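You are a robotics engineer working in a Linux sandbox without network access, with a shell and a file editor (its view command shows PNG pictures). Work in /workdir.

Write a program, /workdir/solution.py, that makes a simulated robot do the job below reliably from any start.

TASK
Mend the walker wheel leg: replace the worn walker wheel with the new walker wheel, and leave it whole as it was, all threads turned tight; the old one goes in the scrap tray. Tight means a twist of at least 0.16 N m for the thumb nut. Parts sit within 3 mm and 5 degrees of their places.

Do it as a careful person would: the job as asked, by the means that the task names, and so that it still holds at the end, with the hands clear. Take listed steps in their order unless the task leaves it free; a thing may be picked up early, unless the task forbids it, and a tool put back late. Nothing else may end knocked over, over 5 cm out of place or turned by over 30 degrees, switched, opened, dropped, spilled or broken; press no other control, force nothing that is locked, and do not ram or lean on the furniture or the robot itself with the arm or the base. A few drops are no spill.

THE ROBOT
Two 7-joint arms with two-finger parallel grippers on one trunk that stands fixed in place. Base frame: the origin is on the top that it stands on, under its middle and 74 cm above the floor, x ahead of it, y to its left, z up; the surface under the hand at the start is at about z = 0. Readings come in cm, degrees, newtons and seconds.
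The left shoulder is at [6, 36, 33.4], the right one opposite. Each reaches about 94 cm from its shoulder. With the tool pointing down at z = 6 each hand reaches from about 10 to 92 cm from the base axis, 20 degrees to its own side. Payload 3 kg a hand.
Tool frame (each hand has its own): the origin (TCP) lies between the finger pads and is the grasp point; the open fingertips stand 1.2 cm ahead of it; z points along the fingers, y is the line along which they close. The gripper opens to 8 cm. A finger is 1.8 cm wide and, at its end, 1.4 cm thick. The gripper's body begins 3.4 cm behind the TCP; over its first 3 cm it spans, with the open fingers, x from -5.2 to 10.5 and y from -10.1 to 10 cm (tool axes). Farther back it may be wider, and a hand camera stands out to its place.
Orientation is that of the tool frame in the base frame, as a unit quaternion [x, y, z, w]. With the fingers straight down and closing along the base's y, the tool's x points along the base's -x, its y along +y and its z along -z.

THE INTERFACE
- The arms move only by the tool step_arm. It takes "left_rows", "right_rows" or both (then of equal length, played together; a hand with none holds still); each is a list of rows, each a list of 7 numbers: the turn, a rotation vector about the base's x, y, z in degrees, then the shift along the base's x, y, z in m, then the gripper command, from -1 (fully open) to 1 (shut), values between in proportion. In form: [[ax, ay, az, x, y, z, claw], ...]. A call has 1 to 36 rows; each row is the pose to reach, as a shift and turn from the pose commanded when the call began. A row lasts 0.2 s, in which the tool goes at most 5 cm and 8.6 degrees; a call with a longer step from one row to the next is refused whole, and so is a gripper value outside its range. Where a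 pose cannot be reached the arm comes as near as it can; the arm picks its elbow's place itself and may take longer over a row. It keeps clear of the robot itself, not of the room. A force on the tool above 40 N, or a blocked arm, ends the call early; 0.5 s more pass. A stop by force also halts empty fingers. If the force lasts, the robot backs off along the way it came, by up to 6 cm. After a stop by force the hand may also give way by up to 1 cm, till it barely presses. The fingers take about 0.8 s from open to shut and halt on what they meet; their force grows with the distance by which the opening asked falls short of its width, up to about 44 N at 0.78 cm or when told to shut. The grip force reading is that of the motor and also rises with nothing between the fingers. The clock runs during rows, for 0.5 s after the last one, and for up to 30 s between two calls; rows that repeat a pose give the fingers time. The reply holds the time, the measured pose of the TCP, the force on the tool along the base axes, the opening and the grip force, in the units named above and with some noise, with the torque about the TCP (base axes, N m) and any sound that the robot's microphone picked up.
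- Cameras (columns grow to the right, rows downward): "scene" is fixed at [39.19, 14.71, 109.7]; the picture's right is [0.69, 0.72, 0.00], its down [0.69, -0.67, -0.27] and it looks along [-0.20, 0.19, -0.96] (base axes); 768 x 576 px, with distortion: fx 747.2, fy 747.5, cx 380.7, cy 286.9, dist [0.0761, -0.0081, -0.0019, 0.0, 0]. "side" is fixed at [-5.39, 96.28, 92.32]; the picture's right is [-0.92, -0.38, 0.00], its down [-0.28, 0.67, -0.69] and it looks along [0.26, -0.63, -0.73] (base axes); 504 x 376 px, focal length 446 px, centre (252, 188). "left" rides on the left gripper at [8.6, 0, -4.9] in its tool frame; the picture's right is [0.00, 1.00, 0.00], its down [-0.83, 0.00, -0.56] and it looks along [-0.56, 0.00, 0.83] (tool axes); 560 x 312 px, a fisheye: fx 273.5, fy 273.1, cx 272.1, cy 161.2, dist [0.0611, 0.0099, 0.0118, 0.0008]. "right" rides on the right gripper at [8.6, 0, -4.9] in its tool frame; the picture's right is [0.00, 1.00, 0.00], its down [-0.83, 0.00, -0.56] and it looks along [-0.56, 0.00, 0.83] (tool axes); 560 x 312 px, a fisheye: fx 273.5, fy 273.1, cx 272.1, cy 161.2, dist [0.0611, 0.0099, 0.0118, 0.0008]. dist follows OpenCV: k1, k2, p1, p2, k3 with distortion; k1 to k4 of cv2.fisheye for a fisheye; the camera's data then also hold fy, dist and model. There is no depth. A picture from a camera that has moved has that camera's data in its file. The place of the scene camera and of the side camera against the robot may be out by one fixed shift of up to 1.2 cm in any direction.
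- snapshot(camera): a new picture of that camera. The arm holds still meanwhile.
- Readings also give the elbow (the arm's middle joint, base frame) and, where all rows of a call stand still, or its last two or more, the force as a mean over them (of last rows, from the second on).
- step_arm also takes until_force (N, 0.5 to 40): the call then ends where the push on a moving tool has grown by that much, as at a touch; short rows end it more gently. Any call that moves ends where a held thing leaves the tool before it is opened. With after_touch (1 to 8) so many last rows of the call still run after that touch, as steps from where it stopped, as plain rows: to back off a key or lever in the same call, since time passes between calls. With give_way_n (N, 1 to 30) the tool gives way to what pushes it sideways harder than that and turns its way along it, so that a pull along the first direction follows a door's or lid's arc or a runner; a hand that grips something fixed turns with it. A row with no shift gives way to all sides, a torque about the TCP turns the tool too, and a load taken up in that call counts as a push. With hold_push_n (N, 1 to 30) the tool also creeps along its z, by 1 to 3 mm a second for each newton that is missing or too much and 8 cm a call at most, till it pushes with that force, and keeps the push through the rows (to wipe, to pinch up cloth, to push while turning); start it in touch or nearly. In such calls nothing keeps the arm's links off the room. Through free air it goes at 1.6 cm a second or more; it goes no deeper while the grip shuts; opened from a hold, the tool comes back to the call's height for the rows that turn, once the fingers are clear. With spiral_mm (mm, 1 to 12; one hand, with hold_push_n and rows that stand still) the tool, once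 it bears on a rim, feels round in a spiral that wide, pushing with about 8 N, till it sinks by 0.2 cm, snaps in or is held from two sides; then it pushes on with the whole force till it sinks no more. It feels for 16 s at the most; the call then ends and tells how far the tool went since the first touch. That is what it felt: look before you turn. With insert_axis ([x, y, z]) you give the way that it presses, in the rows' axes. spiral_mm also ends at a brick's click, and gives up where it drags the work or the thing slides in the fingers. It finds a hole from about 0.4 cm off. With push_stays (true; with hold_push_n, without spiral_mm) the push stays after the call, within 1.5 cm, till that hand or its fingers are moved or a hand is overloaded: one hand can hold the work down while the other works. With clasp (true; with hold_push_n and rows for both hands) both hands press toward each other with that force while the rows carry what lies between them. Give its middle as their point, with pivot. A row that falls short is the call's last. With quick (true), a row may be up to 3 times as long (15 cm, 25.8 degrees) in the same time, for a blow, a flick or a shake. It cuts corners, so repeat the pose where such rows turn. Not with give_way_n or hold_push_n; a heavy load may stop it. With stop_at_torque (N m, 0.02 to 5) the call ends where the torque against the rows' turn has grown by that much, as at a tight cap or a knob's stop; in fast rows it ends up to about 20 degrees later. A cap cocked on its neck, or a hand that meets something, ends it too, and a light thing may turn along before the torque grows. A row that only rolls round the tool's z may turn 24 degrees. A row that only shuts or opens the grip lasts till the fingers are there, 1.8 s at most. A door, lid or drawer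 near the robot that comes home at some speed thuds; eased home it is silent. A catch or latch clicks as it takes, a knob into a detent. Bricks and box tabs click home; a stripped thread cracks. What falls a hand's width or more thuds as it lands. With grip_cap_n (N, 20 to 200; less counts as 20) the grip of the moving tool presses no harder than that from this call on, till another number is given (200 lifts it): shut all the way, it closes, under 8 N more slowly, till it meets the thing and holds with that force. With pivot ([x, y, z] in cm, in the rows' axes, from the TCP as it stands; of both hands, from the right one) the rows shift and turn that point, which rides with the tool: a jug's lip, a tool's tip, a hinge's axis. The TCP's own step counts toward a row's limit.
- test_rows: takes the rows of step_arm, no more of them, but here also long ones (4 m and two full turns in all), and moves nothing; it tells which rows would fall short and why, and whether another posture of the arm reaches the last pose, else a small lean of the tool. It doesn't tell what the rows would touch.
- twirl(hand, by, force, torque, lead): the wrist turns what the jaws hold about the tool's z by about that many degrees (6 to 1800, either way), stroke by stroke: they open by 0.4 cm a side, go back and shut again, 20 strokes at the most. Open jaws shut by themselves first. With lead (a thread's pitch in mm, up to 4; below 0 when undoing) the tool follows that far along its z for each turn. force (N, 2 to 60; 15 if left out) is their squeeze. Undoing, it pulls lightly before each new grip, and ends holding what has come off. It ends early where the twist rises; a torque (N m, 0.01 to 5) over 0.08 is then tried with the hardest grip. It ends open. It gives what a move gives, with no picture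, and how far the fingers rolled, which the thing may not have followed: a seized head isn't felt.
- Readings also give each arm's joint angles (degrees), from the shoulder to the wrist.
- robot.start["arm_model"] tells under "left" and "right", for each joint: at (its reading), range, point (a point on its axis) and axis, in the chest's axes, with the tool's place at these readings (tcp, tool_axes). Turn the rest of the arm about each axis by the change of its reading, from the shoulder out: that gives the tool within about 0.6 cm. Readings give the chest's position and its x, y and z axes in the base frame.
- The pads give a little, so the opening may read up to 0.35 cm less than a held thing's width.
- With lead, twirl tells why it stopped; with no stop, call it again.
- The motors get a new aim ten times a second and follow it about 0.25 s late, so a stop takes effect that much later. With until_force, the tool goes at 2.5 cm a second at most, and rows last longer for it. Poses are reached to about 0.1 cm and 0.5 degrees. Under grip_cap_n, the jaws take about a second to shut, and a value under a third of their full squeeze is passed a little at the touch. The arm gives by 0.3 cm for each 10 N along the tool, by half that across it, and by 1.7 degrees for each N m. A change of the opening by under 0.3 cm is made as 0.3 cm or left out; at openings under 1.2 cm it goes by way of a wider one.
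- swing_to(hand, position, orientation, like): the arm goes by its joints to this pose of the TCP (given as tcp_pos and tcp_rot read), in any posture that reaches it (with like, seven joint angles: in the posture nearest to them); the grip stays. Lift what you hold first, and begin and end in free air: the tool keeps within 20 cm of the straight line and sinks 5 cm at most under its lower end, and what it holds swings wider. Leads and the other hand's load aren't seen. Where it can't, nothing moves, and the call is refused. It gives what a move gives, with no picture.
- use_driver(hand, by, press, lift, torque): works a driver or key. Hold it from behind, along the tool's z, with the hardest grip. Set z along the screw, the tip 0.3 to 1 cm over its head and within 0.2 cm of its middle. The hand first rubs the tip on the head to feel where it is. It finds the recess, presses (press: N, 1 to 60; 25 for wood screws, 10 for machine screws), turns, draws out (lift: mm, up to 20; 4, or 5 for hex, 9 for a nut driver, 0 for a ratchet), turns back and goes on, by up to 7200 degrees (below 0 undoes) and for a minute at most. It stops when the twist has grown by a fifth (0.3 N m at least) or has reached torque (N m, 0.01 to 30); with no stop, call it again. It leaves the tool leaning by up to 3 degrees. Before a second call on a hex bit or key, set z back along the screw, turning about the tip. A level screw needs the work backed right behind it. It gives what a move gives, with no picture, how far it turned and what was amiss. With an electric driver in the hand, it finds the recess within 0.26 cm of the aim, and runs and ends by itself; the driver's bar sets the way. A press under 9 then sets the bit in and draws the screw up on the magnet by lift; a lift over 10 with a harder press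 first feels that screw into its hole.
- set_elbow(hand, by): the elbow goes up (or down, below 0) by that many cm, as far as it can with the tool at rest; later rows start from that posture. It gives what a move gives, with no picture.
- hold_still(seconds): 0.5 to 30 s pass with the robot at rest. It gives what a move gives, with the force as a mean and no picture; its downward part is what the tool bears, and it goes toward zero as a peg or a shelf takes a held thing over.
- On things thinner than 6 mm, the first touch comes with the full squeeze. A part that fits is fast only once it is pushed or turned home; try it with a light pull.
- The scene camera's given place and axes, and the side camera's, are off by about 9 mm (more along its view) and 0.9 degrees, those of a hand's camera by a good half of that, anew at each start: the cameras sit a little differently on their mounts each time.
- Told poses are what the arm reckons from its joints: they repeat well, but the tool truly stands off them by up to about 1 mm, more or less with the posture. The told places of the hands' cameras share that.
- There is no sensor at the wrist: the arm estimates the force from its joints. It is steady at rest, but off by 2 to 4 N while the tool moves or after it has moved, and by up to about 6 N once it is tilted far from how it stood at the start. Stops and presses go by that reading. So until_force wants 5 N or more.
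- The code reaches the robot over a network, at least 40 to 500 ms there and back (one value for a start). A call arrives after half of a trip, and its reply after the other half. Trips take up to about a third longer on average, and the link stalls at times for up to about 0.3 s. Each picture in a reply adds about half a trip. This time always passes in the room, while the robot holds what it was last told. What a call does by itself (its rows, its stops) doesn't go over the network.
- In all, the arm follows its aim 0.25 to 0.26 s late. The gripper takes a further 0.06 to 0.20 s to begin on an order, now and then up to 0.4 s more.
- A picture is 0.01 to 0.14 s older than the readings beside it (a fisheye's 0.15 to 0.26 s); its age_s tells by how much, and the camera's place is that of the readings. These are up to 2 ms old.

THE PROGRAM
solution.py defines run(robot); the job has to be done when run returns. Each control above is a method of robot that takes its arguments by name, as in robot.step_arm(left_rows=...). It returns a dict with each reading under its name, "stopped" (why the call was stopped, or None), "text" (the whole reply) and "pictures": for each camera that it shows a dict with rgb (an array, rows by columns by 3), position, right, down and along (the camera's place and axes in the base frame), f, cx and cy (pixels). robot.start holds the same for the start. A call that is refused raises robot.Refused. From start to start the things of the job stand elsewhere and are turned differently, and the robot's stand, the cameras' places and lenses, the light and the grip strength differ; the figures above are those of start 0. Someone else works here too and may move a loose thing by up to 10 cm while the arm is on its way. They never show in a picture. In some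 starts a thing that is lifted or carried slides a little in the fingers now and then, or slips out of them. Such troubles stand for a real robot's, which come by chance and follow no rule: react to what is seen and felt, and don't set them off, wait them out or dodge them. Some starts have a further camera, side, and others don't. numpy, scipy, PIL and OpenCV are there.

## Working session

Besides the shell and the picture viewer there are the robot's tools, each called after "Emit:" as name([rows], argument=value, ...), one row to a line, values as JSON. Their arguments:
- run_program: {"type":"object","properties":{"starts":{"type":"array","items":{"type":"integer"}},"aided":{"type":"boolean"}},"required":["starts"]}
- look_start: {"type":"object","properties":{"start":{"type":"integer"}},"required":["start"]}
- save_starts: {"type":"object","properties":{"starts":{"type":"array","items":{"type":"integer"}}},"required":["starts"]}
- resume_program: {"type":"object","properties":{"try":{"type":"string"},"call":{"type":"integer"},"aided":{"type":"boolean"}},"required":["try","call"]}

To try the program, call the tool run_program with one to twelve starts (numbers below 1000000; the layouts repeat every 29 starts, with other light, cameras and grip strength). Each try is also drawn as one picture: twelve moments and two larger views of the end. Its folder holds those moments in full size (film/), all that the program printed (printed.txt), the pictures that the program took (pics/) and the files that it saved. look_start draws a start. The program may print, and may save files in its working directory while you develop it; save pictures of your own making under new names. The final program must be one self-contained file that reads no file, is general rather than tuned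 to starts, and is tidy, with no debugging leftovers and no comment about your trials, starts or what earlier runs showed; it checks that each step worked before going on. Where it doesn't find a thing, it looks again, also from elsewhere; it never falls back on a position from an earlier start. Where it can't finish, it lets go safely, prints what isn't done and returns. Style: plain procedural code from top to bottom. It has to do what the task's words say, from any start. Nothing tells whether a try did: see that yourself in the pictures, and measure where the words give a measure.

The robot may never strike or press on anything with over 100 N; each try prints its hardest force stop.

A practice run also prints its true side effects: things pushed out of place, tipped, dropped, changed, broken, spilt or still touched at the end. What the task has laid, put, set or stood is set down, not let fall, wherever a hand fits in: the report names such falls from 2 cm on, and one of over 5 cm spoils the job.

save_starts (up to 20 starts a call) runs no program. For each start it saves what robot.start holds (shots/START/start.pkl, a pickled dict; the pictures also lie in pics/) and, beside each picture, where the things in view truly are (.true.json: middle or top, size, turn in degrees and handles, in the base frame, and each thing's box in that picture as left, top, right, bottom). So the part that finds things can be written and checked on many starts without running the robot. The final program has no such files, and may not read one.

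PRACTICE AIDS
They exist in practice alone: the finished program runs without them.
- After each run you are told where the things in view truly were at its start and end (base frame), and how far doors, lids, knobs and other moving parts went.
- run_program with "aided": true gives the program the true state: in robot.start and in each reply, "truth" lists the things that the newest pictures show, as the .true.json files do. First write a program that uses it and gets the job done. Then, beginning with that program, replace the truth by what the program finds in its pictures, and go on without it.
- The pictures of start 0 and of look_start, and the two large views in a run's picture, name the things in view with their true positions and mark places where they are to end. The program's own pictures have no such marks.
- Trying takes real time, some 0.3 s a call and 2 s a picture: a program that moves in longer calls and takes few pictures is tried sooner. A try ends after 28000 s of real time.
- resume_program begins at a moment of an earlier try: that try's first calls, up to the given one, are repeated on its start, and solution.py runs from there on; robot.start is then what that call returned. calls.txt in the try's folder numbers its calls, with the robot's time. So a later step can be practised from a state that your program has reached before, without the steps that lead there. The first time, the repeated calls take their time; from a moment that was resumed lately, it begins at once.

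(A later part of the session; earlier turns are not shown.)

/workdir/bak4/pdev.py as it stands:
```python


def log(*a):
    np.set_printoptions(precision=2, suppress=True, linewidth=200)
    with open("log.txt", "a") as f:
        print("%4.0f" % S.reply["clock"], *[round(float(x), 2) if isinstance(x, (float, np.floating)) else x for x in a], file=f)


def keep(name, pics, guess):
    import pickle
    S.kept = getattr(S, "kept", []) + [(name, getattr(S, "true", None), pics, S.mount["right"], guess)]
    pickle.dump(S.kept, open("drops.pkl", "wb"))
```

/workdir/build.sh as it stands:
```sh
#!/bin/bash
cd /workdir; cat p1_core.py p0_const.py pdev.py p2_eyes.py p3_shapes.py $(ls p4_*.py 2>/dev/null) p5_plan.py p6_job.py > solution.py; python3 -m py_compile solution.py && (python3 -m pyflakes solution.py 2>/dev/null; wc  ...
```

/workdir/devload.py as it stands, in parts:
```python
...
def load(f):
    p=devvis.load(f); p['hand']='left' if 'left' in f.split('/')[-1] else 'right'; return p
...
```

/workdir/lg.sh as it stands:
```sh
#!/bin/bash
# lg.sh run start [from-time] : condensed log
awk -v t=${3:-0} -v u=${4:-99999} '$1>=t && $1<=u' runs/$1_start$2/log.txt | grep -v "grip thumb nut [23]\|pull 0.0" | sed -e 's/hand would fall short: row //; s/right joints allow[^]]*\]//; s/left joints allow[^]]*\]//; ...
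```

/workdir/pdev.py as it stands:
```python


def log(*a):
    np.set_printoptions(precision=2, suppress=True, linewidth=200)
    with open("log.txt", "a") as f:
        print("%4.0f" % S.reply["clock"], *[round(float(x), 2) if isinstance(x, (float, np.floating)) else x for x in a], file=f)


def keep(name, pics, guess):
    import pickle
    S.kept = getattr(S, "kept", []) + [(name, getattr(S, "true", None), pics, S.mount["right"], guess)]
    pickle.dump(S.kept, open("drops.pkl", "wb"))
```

```bash
cd /workdir; ./build.sh; for d in runs/025_start* runs/032_start*; do echo "$(basename $d): $(awk '/ ref /{n=$3} / held \[/{gsub(/[\[\]]/,""); printf "| %s %.1f %.1f (%s) ", n, $3,$4,$NF} / helix /{gsub(/[\[\]]/,""); printf "h %.1f %.1f %.1f ", $3,$4,$5} / parked /{if(n) printf "PARK "}' $d/log.txt)"; done
```

```text
1605 solution.py
025_start64: | spacer 0.6 0.9 (0.58) h 0.4 0.1 -3.7 | washer -0.5 1.0 (0.73) h 0.5 -0.1 -3.3 | thumb 1.6 0.5 (0.76) PARK | thumb -1.7 0.9 (0.71) PARK | thumb 0.4 0.7 (0.82) h 0.1 0.5 -3.5 | axle 0.9 0.7 (0.64) h -0.5 0.5 -3.9 
025_start72: | spacer 0.6 0.5 (0.78) h -0.0 0.2 -4.1 | washer -0.9 0.5 (0.74) h 0.3 -0.1 -3.7 | thumb -0.9 0.5 (0.87) h 0.4 0.5 -3.8 | axle -0.9 0.6 (0.71) h 0.1 0.1 -4.2 
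025_start73: | spacer 1.6 0.5 (0.82) PARK | spacer 2.1 0.6 (0.86) PARK | spacer 2.7 0.7 (0.83) h 0.3 -0.7 -3.5 | washer -4.0 0.6 (0.7) PARK | washer -1.0 0.6 (0.85) h 0.7 -0.3 -3.4 | thumb 0.5 0.8 (0.49) h -1.0 0.3 -3.6 | axle 0.0 0.7 (0.7) h 0.1 0.1 -4.8 
025_start75: | spacer 1.0 -0.3 (0.83) h 0.3 0.1 -2.8 PARK | spacer 1.7 -0.5 (0.76) PARK | spacer 0.6 -0.1 (0.77) h -0.3 0.0 -3.4 | washer -1.9 -0.2 (0.62) PARK | washer -0.8 -0.3 (0.75) h -0.1 0.8 -3.6 | thumb 1.2 -0.3 (0.53) h 0.2 -0.0 -4.2 | axle -0.8 -0.1 (0.47) h -0.3 0.5 -4.0 
025_start81: | spacer 1.4 0.3 (0.81) h -0.3 0.1 -3.6 | washer -1.9 0.3 (0.69) PARK | washer -0.8 0.3 (0.65) h 0.4 0.2 -3.5 | thumb 1.6 0.3 (0.43) PARK | thumb -0.8 0.4 (0.47) h 0.2 -0.4 -4.0 | axle -0.6 0.3 (0.58) h -0.1 0.5 -3.5 
025_start82: | spacer 0.8 -0.4 (0.8) h 0.2 0.3 -3.7 | washer -0.1 -0.3 (0.77) h 0.3 -0.2 -4.5 
025_start87: | spacer 1.7 0.4 (0.59) PARK | spacer 1.6 0.7 (0.5) PARK | spacer 2.1 0.3 (0.53) h 0.1 -0.3 -4.0 | washer -0.2 0.2 (0.38) h 0.2 0.6 -1.2 PARK | washer -2.2 0.1 (0.49) | washer -2.1 0.6 (0.5) PARK | washer 0.1 -0.2 (0.53) h 0.2 -0.3 -3.4 | thumb -2.3 0.4 (0.37) PARK | thumb -1.9 0.1 (0.41) PARK | thumb 1.6 0.5 (0.42) h -0.0 0.4 -2.9 | axle -0.2 -0.1 (0.4) h 0.3 -0.1 -3.4 
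025_start89: | spacer -0.6 -0.5 (0.27) PARK | spacer 2.6 -0.3 (0.41) PARK | spacer 2.0 -0.7 (0.42) h -0.0 -0.4 -3.3 | washer 0.3 -0.5 (0.73) h 0.3 -0.3 -3.6 | thumb 1.9 -0.4 (0.26) PARK | thumb 0.1 -0.9 (0.33) h -0.2 0.2 -4.5 | axle 0.0 -0.7 (0.57) h 0.4 0.1 -4.1 
025_start90: | spacer 1.4 -0.3 (0.61) h 0.6 0.1 -3.1 | washer 1.2 -0.4 (0.73) h -0.1 -0.1 -3.2 | thumb 0.6 -0.2 (0.5) h 0.3 -0.1 -3.2 | axle -0.6 -0.6 (0.63) h -0.1 0.3 -3.4 
025_start92: | spacer -0.8 -1.0 (0.84) h 0.3 0.0 -3.9 | washer -0.1 -0.7 (0.67) h 0.0 -0.3 -4.4 | thumb -0.0 -0.9 (0.82) h -0.3 0.2 -3.8 | axle -0.7 -0.8 (0.67) h 0.0 -0.3 -4.2 
025_start94: | spacer 1.1 0.5 (0.86) h 0.5 0.2 -4.9 | washer -0.7 0.0 (0.78) h 0.3 0.7 -4.6 | thumb -2.5 0.6 (0.8) PARK | thumb 1.0 0.2 (0.88) h 0.6 0.4 -4.2 | axle -0.3 -0.0 (0.7) h -0.3 0.0 -4.1 
025_start96: | spacer 2.9 0.6 (0.78) PARK | spacer 2.1 1.1 (0.81) PARK | spacer 1.9 1.1 (0.78) h 0.9 0.1 -3.5 | washer -0.2 0.7 (0.68) h 0.6 0.0 -3.2 | thumb 2.1 1.0 (0.52) PARK | thumb -0.5 0.8 (0.72) h 0.2 -0.5 -3.9 | axle 0.2 0.7 (0.6) h 0.1 0.3 -3.8 
032_start117: | spacer 1.4 1.2 (0.85) PARK | spacer 2.1 1.3 (0.87) PARK | spacer 1.3 1.3 (0.79) h 0.3 -0.2 -3.2 | washer -0.5 1.7 (0.8) PARK | washer -0.2 1.4 (0.8) h -0.2 0.2 -3.9 | thumb 1.0 0.9 (0.46) h 0.1 0.2 -3.3 | axle -1.7 1.3 (0.66) PARK | axle -2.0 1.1 (0.57) PARK | axle -0.8 1.4 (0.71) h 0.8 -0.2 -4.0 
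032_start124: | spacer 0.5 0.7 (0.63) h 0.1 1.0 -4.9 | washer -1.0 0.9 (0.61) h -0.4 -0.1 -3.2 | thumb 0.6 0.7 (0.61) h -0.2 0.1 -3.9 | axle -0.7 1.0 (0.76) h 0.5 0.1 -4.4 
032_start126: | spacer 0.8 0.6 (0.85) h -0.2 0.0 -3.1 | washer -1.2 0.1 (0.7) h -0.5 -0.5 -4.2 | thumb -1.6 -0.0 (0.72) PARK | thumb 0.7 0.1 (0.58) h -0.2 1.0 -3.0 | axle 0.1 0.5 (0.64) h 0.7 0.6 -3.4 
032_start127: | spacer 1.2 -0.6 (0.72) h -0.3 0.2 -4.6 | washer -0.1 -0.4 (0.74) h -0.5 0.2 -3.9 | thumb -0.9 -0.6 (0.73) h 0.7 0.1 -4.0 | axle 0.1 -0.6 (0.63) h 0.5 -0.2 -3.7 
032_start128: | spacer 1.8 0.4 (0.78) PARK | spacer -0.1 0.6 (0.73) h 0.5 0.2 -3.6 | washer 0.1 0.3 (0.73) h 0.2 -0.1 -3.6 | thumb -0.2 0.7 (0.65) h 0.2 0.5 -4.4 | axle 0.6 0.4 (0.66) h 0.2 0.0 -3.4 
032_start129: | spacer 1.2 0.4 (0.79) h 0.7 0.4 -3.6 | washer -0.1 1.2 (0.77) h -0.1 -0.4 -4.1 | thumb 2.2 0.7 (0.5) PARK | thumb 1.5 0.8 (0.65) PARK | thumb 1.4 0.7 (0.58) h 0.4 -0.5 -3.4 | axle 0.7 0.7 (0.81) h -0.1 0.1 -3.4 
032_start132: | spacer 1.5 0.4 (0.74) PARK | spacer 2.4 0.3 (0.69) PARK PARK | spacer 2.1 0.5 (0.81) h -0.1 0.1 -3.6 | washer -1.0 0.2 (0.7) h 0.1 -0.5 -4.0 | thumb 1.1 0.0 (0.43) h 0.0 0.5 -4.0 | axle -2.4 0.3 (0.46) PARK | axle -2.8 0.3 (0.48) PARK | axle -2.7 0.1 (0.47) h 0.1 -0.3 -3.9 
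032_start23: | spacer 0.8 0.4 (0.77) h 0.1 0.7 -3.3 | washer -0.9 0.4 (0.73) h 0.7 0.5 -3.3 | thumb 1.2 0.4 (0.67) h 0.5 0.2 -3.4 | axle -2.0 0.3 (0.45) PARK | axle -2.7 -0.0 (0.45) PARK | axle -0.6 0.5 (0.65) h 0.6 -0.5 -3.4 
032_start24: | spacer 0.6 0.7 (0.65) h 0.0 -0.3 -3.9 | washer -0.2 0.5 (0.76) h -0.0 0.5 -3.7 | thumb 0.1 0.6 (0.65) h 0.0 0.3 -3.5 | axle 0.3 0.5 (0.61) h 0.3 -0.3 -4.4 
032_start33: | spacer 1.2 0.1 (0.73) h -0.2 0.1 -3.4 | washer -0.9 0.3 (0.58) h 0.1 0.0 -3.7 | thumb 0.0 -0.1 (0.7) h 0.1 0.2 -3.6 | axle -1.5 0.3 (0.73) PARK | axle -1.3 0.5 (0.72) h -0.0 -0.5 -4.3 
032_start35: | spacer 0.8 0.8 (0.37) h 0.2 0.3 -3.2 PARK | washer -0.7 0.8 (0.75) h -0.0 0.6 -3.5 | thumb -1.5 0.9 (0.52) PARK | thumb 1.1 1.0 (0.59) PARK | thumb 0.6 1.0 (0.65) h -0.0 0.3 -3.4 | axle 1.1 0.7 (0.64) h 0.6 0.1 -3.2 
032_start82: | spacer 1.0 -0.8 (0.8) h 0.2 -0.1 -4.3 | washer -1.0 -0.6 (0.8) h 0.8 -0.3 -3.5 | thumb 0.4 -0.5 (0.6) h 0.1 0.5 -3.9 | axle -1.0 -0.4 (0.61) h 0.0 0.1 -4.0 
```

```bash
cd /workdir; head -12 runs/032_start128/calls.txt; head -5 runs/032_start128/log.txt | cut -c1-300; ls runs/032_start128/film runs/032_start128/pics | head -30; python3 - <<'E'
import pickle,numpy as np
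for s in range(29):
    st=pickle.load(open(f'/workdir/shots/{s}/start.pkl','rb'))
    print(s,st['left_tcp_pos'],st['right_tcp_pos'],st['left_elbow'])
E
```

```text
1 1.0 s step_arm
2 2.0 s step_arm
3 3.1 s step_arm
4 5.0 s step_arm
5 5.1 s snapshot
6 7.1 s step_arm
7 7.2 s snapshot
8 9.2 s step_arm
9 9.3 s snapshot
10 10.5 s test_rows
11 12.6 s step_arm
12 12.8 s snapshot
   1 STOP stopped in row 2 (left hand): the force on the tool passed its limit at 40 N (the readings are from after the stop); the commanded pose is now the measured one ["left joints allow a turn about the tool's z of: [220.0, -100.0]", 'stops so far: 1, the hardest at 40 N'] [63.52 20.48 38.11] 8.
   2 STOP stopped in row 2 (left hand): the force on the tool passed its limit at 40 N (the readings are from after the stop); the commanded pose is now the measured one ["left joints allow a turn about the tool's z of: [220.0, -100.0]", 'stops so far: 2, the hardest at 40 N'] [63.2  20.57 38.04] 8.
   9 survey 0.87 [36.75  4.    8.65] 0.41 [36.75  4.   90.8 ] 0.67 [56.62 22.28 86.95]
  25 mount right [-0.12 -0.25  0.05  0.88  0.15  0.38 36.    4.  ] 0.25 [0.81 0.77 0.85 0.92 0.86]
  25 wheel new wheel 0.35 [ 23.2  -17.4    2.25]
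runs/032_start128/film:
00_0s.png
01_22s.png
02_59s.png
03_81s.png
04_119s.png
05_151s.png
06_211s.png
07_265s.png
08_367s.png
09_455s.png
10_616s.png
11_656s.png

runs/032_start128/pics:
000_left.json
000_left.png
000_right.json
000_right.png
000_scene.json
000_scene.png
000_side.json
000_side.png
005_right.json
005_right.png
008_right.json
008_right.png
010_right.json
010_right.png
014_right.json
0 [41.33, 52.95, 39.49] [55.46, 7.46, 33.34] [-1.77, 32.31, 64.92]
1 [55.63, 22.98, 38.47] [57.65, -25.56, 32.87] [9.61, 34.7, 65.79]
2 [49.44, 44.37, 42.96] [55.42, -8.0, 33.47] [2.19, 35.79, 65.8]
3 [38.59, 40.59, 39.74] [55.03, 9.67, 35.99] [-9.1, 34.6, 62.29]
4 [47.85, 44.77, 39.57] [48.46, -2.3, 34.63] [1.01, 35.41, 65.69]
5 [50.65, 16.46, 40.66] [49.61, -30.68, 37.88] [6.42, 34.7, 66.02]
6 [48.35, 3.99, 40.48] [48.43, -35.94, 41.44] [9.92, 32.48, 65.59]
7 [58.24, 29.53, 41.0] [58.05, -25.6, 43.37] [10.69, 35.21, 65.69]
8 [44.12, 27.7, 36.0] [51.04, -16.36, 34.35] [-2.2, 36.58, 64.99]
9 [55.2, 10.86, 39.9] [55.45, -41.92, 39.06] [12.61, 32.51, 65.19]
10 [53.67, 20.5, 33.35] [58.44, -22.45, 42.04] [9.51, 34.39, 65.8]
11 [52.72, 22.07, 36.9] [57.79, -22.65, 39.87] [7.4, 34.81, 66.0]
12 [48.93, 23.92, 34.19] [51.97, -18.31, 39.22] [3.81, 35.11, 65.99]
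13 [52.94, 28.11, 42.6] [51.52, -23.81, 34.34] [5.6, 35.41, 66.1]
14 [55.13, 33.9, 35.16] [54.62, -15.12, 34.01] [8.51, 35.89, 65.98]
15 [45.79, 16.0, 32.96] [52.78, -32.57, 35.87] [7.18, 41.4, 65.6]
16 [48.07, 6.33, 38.31] [52.92, -33.53, 34.78] [8.71, 32.88, 65.82]
17 [47.6, 9.48, 41.1] [49.7, -35.03, 39.27] [6.7, 34.3, 65.98]
18 [57.94, 39.05, 35.38] [65.11, -21.14, 38.59] [11.21, 36.3, 65.68]
19 [48.26, 5.12, 36.96] [44.1, -36.86, 34.48] [9.99, 32.82, 65.69]
20 [44.16, 20.05, 34.49] [56.38, -23.66, 41.9] [3.71, 43.61, 65.1]
21 [51.63, 32.04, 32.49] [54.33, -12.74, 36.05] [5.9, 35.4, 66.11]
22 [47.04, 38.42, 39.33] [58.52, -2.55, 42.61] [-0.59, 35.91, 65.41]
23 [55.78, 13.37, 39.02] [52.81, -30.05, 34.38] [12.41, 32.99, 65.3]
24 [53.9, 12.08, 41.13] [54.55, -27.46, 35.35] [10.99, 33.3, 65.59]
25 [46.49, 35.87, 38.24] [54.24, -6.72, 38.65] [-1.09, 36.21, 65.29]
26 [45.07, 17.97, 34.28] [55.88, -32.27, 42.12] [4.8, 41.52, 65.6]
27 [49.41, 18.99, 36.47] [56.37, -28.41, 36.7] [5.09, 34.99, 66.0]
28 [51.2, 24.47, 35.63] [57.95, -20.28, 39.89] [5.51, 34.81, 66.0]
```

Emit:
look_start(start=128)

```text
clock: 0.0
left_tcp_pos: [65.18, 20.16, 38.25]
left_tcp_rot: [0.0, 1.0, 0.0, 0.0]
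left_contact_force: [0.0, 0.0, 0.0]
left_wrist_torque: [0.0, 0.0, 0.0]
left_gripper_width: 8.0
left_grip_force: 0.1
left_joint angles: [10.5, 9.6, 4.9, 98.7, -0.9, 71.7, 15.6]
left_elbow: [19.0, 32.9, 63.2]
right_tcp_pos: [50.39, -24.34, 33.67]
right_tcp_rot: [0.0, 1.0, 0.0, 0.001]
right_contact_force: [0.0, 0.0, 0.0]
right_wrist_torque: [0.0, 0.0, 0.0]
right_gripper_width: 8.0
right_grip_force: 0.1
right_joint angles: [7.4, -15.5, 6.9, 134.8, 2.1, 60.6, 13.0]
right_elbow: [5.29, -35.11, 66.0]
chest position: [-0.0, 0.0, 33.41]
chest axes: [[1.0, 0.0, 0.0], [0.0, 1.0, 0.0], [0.0, 0.0, 1.0]]
pictures: runs/034_start128/pics/000_scene.png, runs/034_start128/pics/000_right.png, runs/034_start128/pics/000_left.png, runs/034_start128/pics/000_side.png
```

```bash
cd /workdir; python3 - <<'E'
import cv2,numpy as np
d='runs/032_start128/'
a=cv2.imread(d+'pics/000_scene.png'); b=cv2.imread(d+'pics/000_side.png'); c=cv2.imread(d+'pics/000_left.png')
im=np.zeros((700,768+560,3),np.uint8); im[:576,:768]=a; im[:376,768:768+504]=b; im[380:692,768:]=c; cv2.imwrite('m.png',im)
E
cat runs/032_start128/pics/000_left.json | head -c 600; ls shots | head -50 | tr '\n' ' '; python3 - <<'E'
import json,glob
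for f in glob.glob('/workdir/shots/12/pics/*true.json'):
    j=json.load(open(f)); print(f)
    for t in (j if isinstance(j,list) else j['things']): print('  ',{k:t[k] for k in t if k in('name','centre','size','yaw','foot_top_z')})
E
```

```text
{"position": [56.58, 20.14, 43.12], "right": [-0.0012, 1.0, 0.0012], "down": [0.8274, 0.0003, 0.5616], "along": [0.5616, 0.0017, -0.8274], "f": 273.5, "cx": 272.1, "cy": 161.2, "fy": 273.1, "dist": [0.0611, 0.0099, 0.0118, 0.0008], "model": "fisheye", "age_s": 0.204}0 1 10 11 12 13 14 15 16 17 18 19 2 20 21 22 23 24 25 26 27 28 3 4 5 6 7 8 9 /workdir/shots/12/pics/000_side.true.json
   {'name': 'new walker wheel', 'centre': [23.2, -17.4, 1.7], 'size': [12.5, 12.2, 3.4], 'yaw': -172.0, 'foot_top_z': [0.0, 3.4]}
   {'name': 'spacer bush', 'centre': [36.0, 4.0, 10.5], 'size': [2.0, 2.0, 1.4], 'yaw': -90.0, 'foot_top_z': [9.8, 11.2]}
   {'name': 'axle washer', 'centre': [36.0, 4.0, 11.3], 'size': [2.8, 2.8, 0.2], 'yaw': -90.0, 'foot_top_z': [11.2, 11.5]}
   {'name': 'thumb nut', 'centre': [36.0, 4.0, 12.2], 'size': [3.1, 2.9, 1.4], 'yaw': -90.0, 'foot_top_z': [11.5, 12.9]}
   {'name': 'axle cap', 'centre': [36.0, 4.0, 14.1], 'size': [1.8, 1.8, 1.8], 'yaw': -90.0, 'foot_top_z': [13.2, 15.0]}
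   {'name': 'worn walker wheel', 'centre': [36.0, 4.0, 8.1], 'size': [12.5, 12.2, 3.4], 'yaw': -90.0, 'foot_top_z': [6.4, 9.8]}
   {'name': 'scrap', 'size': [16.4, 16.4], 'yaw': -93.0}
   {'name': 'wheel leaflet', 'centre': [55.7, 21.7, 13.3], 'size': [42.0, 19.3, 26.5], 'yaw': -94.0, 'foot_top_z': [0.0, 26.5]}
   {'name': 'scrap tray', 'centre': [56.4, -13.3, 1.8], 'size': [17.0, 17.0, 3.5], 'yaw': -93.0, 'foot_top_z': [0.0, 3.5]}
   {'name': 'peg board', 'centre': [23.5, 20.0, 0.9], 'size': [24.0, 6.0, 1.8], 'yaw': -90.0, 'foot_top_z': [0.0, 1.8]}
/workdir/shots/12/pics/000_scene.true.json
   {'name': 'new walker wheel', 'centre': [23.2, -17.4, 1.7], 'size': [12.5, 12.2, 3.4], 'yaw': -172.0, 'foot_top_z': [0.0, 3.4]}
   {'name': 'spacer bush', 'centre': [36.0, 4.0, 10.5], 'size': [2.0, 2.0, 1.4], 'yaw': -90.0, 'foot_top_z': [9.8, 11.2]}
   {'name': 'axle washer', 'centre': [36.0, 4.0, 11.3], 'size': [2.8, 2.8, 0.2], 'yaw': -90.0, 'foot_top_z': [11.2, 11.5]}
   {'name': 'thumb nut', 'centre': [36.0, 4.0, 12.2], 'size': [3.1, 2.9, 1.4], 'yaw': -90.0, 'foot_top_z': [11.5, 12.9]}
   {'name': 'axle cap', 'centre': [36.0, 4.0, 14.1], 'size': [1.8, 1.8, 1.8], 'yaw': -90.0, 'foot_top_z': [13.2, 15.0]}
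   {'name': 'worn walker wheel', 'centre': [36.0, 4.0, 8.1], 'size': [12.5, 12.2, 3.4], 'yaw': -90.0, 'foot_top_z': [6.4, 9.8]}
   {'name': 'scrap', 'size': [16.4, 16.4], 'yaw': -93.0}
   {'name': 'wheel leaflet', 'centre': [55.7, 21.7, 13.3], 'size': [42.0, 19.3, 26.5], 'yaw': -94.0, 'foot_top_z': [0.0, 26.5]}
   {'name': 'scrap tray', 'centre': [56.4, -13.3, 1.8], 'size': [17.0, 17.0, 3.5], 'yaw': -93.0, 'foot_top_z': [0.0, 3.5]}
   {'name': 'peg board', 'centre': [23.5, 20.0, 0.9], 'size': [24.0, 6.0, 1.8], 'yaw': -90.0, 'foot_top_z': [0.0, 1.8]}
/workdir/shots/12/pics/000_right.true.json
   {'name': 'new walker wheel', 'centre': [23.2, -17.4, 1.7], 'size': [12.5, 12.2, 3.4], 'yaw': -172.0, 'foot_top_z': [0.0, 3.4]}
   {'name': 'spacer bush', 'centre': [36.0, 4.0, 10.5], 'size': [2.0, 2.0, 1.4], 'yaw': -90.0, 'foot_top_z': [9.8, 11.2]}
   {'name': 'axle washer', 'centre': [36.0, 4.0, 11.3], 'size': [2.8, 2.8, 0.2], 'yaw': -90.0, 'foot_top_z': [11.2, 11.5]}
   {'name': 'thumb nut', 'centre': [36.0, 4.0, 12.2], 'size': [3.1, 2.9, 1.4], 'yaw': -90.0, 'foot_top_z': [11.5, 12.9]}
   {'name': 'axle cap', 'centre': [36.0, 4.0, 14.1], 'size': [1.8, 1.8, 1.8], 'yaw': -90.0, 'foot_top_z': [13.2, 15.0]}
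   {'name': 'worn walker wheel', 'centre': [36.0, 4.0, 8.1], 'size': [12.5, 12.2, 3.4], 'yaw': -90.0, 'foot_top_z': [6.4, 9.8]}
   {'name': 'scrap', 'size': [16.4, 16.4], 'yaw': -93.0}
   {'name': 'wheel leaflet', 'centre': [55.7, 21.7, 13.3], 'size': [42.0, 19.3, 26.5], 'yaw': -94.0, 'foot_top_z': [0.0, 26.5]}
   {'name': 'scrap tray', 'centre': [56.4, -13.3, 1.8], 'size': [17.0, 17.0, 3.5], 'yaw': -93.0, 'foot_top_z': [0.0, 3.5]}
   {'name': 'peg board', 'centre': [23.5, 20.0, 0.9], 'size': [24.0, 6.0, 1.8], 'yaw': -90.0, 'foot_top_z': [0.0, 1.8]}
/workdir/shots/12/pics/000_left.true.json
   {'name': 'new walker wheel', 'centre': [23.2, -17.4, 1.7], 'size': [12.5, 12.2, 3.4], 'yaw': -172.0, 'foot_top_z': [0.0, 3.4]}
   {'name': 'spacer bush', 'centre': [36.0, 4.0, 10.5], 'size': [2.0, 2.0, 1.4], 'yaw': -90.0, 'foot_top_z': [9.8, 11.2]}
   {'name': 'axle washer', 'centre': [36.0, 4.0, 11.3], 'size': [2.8, 2.8, 0.2], 'yaw': -90.0, 'foot_top_z': [11.2, 11.5]}
   {'name': 'thumb nut', 'centre': [36.0, 4.0, 12.2], 'size': [3.1, 2.9, 1.4], 'yaw': -90.0, 'foot_top_z': [11.5, 12.9]}
   {'name': 'axle cap', 'centre': [36.0, 4.0, 14.1], 'size': [1.8, 1.8, 1.8], 'yaw': -90.0, 'foot_top_z': [13.2, 15.0]}
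   {'name': 'worn walker wheel', 'centre': [36.0, 4.0, 8.1], 'size': [12.5, 12.2, 3.4], 'yaw': -90.0, 'foot_top_z': [6.4, 9.8]}
   {'name': 'scrap', 'size': [16.4, 16.4], 'yaw': -93.0}
   {'name': 'wheel leaflet', 'centre': [55.7, 21.7, 13.3], 'size': [42.0, 19.3, 26.5], 'yaw': -94.0, 'foot_top_z': [0.0, 26.5]}
   {'name': 'scrap tray', 'centre': [56.4, -13.3, 1.8], 'size': [17.0, 17.0, 3.5], 'yaw': -93.0, 'foot_top_z': [0.0, 3.5]}
   {'name': 'peg board', 'centre': [23.5, 20.0, 0.9], 'size': [24.0, 6.0, 1.8], 'yaw': -90.0, 'foot_top_z': [0.0, 1.8]}
```

View /workdir/m.png

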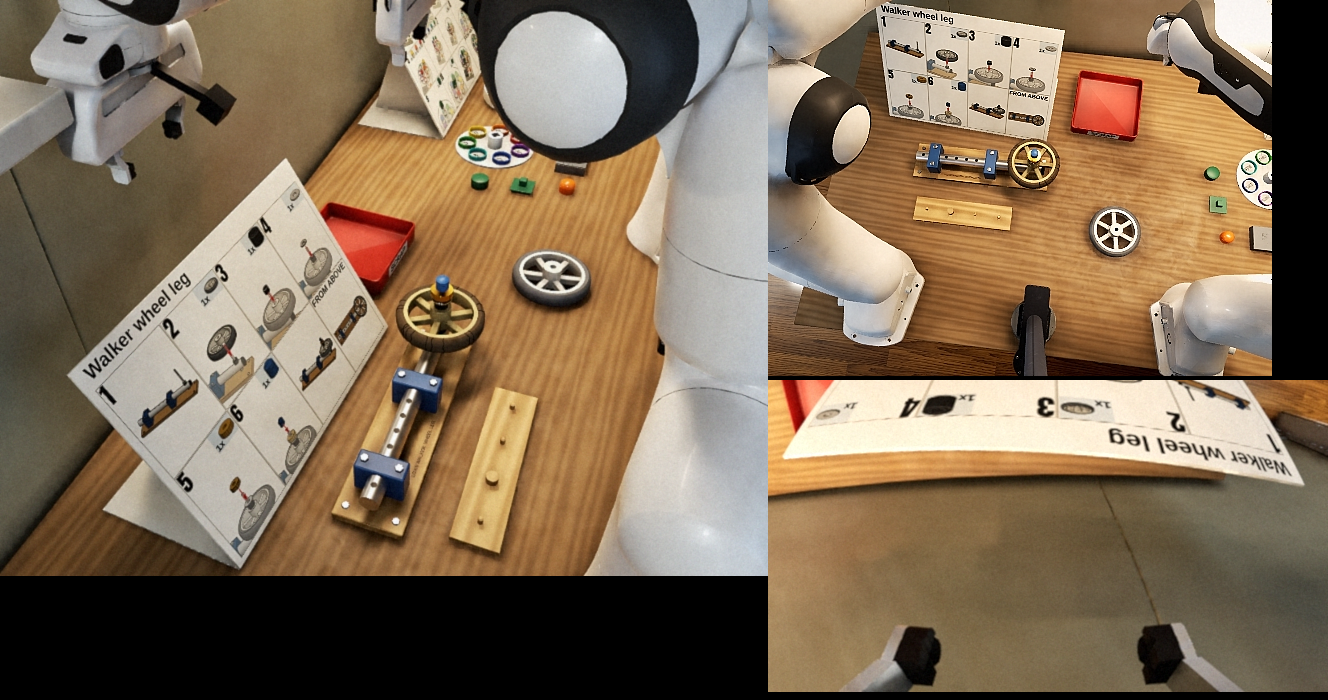

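```bash
cd /workdir; cat runs/025_start*/log.txt runs/032_start*/log.txt | grep " ref " | sed 's/axle cap/cap/; s/thumb nut/nut/' | awk '{print $4}' | sort | uniq -c | tr '\n' ';'; echo; cat runs/025_start*/log.txt runs/032_start*/log.txt | grep " parked " | sed 's/axle cap/cap/; s/thumb nut/nut/; s/[][]/ /g' | awk '{print $3, $6}' | sort | uniq -c | tr '\n' ';'; echo; W=200 ./lg.sh 032 23 225 330 | grep -v TEST
```

```text
      2 1.17;      5 1.18;      6 1.19;      9 1.2;     21 1.21;     11 1.22;     20 1.23;     19 1.24;     20 1.25;     13 1.26;      8 1.27;      7 1.28;      1 1.29;      1 1.53;
      2 cap 1.38;      2 cap 1.39;      1 cap 1.4;      3 cap 1.41;      7 cap 1.42;      3 cap 1.43;      4 cap 1.44;      4 cap 1.45;      1 cap 1.46;      1 cap 1.47;      1 cap 1.48;      1 cap 1.5;      1 cap 1.57;      2 nut 1.29;      2 nut 1.3;      1 nut 1.31;      2 nut 1.32;      8 nut 1.34;      1 nut 1.35;      2 nut 1.36;      3 nut 1.37;      3 nut 1.38;      2 nut 1.39;      1 nut 1.4;      1 nut 1.41;      1 nut 1.42;      1 nut 1.43;      2 nut 1.45;      1 nut 1.46;      1 nut 1.54;      1 nut 1.66;      1 nut 1.68;      1 spacer 1.43;      2 spacer 1.45;      2 spacer 1.46;      5 spacer 1.47;      4 spacer 1.48;      4 spacer 1.49;      5 spacer 1.5;      3 spacer 1.51;      2 spacer 1.52;      1 spacer 1.53;      3 spacer 1.54;      5 spacer 1.55;      1 spacer 1.56;      1 spacer 1.57;      1 spacer 1.61;      1 washer 1.18;      2 washer 1.19;      2 washer 1.2;      3 washer 1.21;      3 washer 1.22;      3 washer 1.23;      3 washer 1.24;      6 washer 1.25;      1 washer 1.26;      1 washer 1.27;      4 washer 1.28;      1 washer 1.49;
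 234 parked spacer [13.96 14.87 1.47] [36.11 -0.11] 7 0
 240 tray 0.98 [ 32.6 -16.79 -10.25]
 240 search tray [ 32.6 -16.79 0. ] [ 32.6 -16.79 -10.25]
 245 wheel worn wheel 0.92 [36. -1.11 8.65]
 245 fit worn wheel [36.01 -1.13 8.67 -0.66 -0.12] right [36. -1.11 19.15 74.31 34. ] [36. -1.11 10.15 74.31 34. ]
 251 grip worn wheel 2.83 [36.01 -1.15 10.15]
 258 held wheel 0.57 [ 0.07 0.03 -0. -0.34 0.11]
 266 laid [ 32.64 -16.74 0.39] [ 32.6 -16.79 0.4 ]
 268 wheel worn wheel 0.92 [ 32.6 -16.79 2.65]
 268 in tray [ 32.6 -16.79 0.4 ] 0.34 [ 32.6 -16.79 -10.25]
 297 mount left [ 0.11 0.3 0.57 -0.12 0.24 0.53 32.62 -16.65] 0.22 [0.97 0.94 0.96 0.87 0.97]
 303 wheel new wheel 0.17 [ 8. -19.51 2.25]
 303 fit new wheel None left [ 18.8 -21.51 12.75 -240.25 34. ] [ 10.8 -21.51 3.75 -240.25 34. ]
 306 STOP out of reach ['left hand out of reach, approached as far as the arm can: row 4 (row 4: the other arm; 3.8 cm and 0.0 d)', ""] [ 18.77 -21.49 24.14] 4.99
 310 swing [ 40.4 -31.8 4. 142.5 2.4 69.3 -2.3] None
 320 wheel new wheel 0.92 [ 11.2 -12.71 2.25]
 320 search new wheel [ 25.8 -21.51 0. ] [ 11.2 -12.71 0. ]
```

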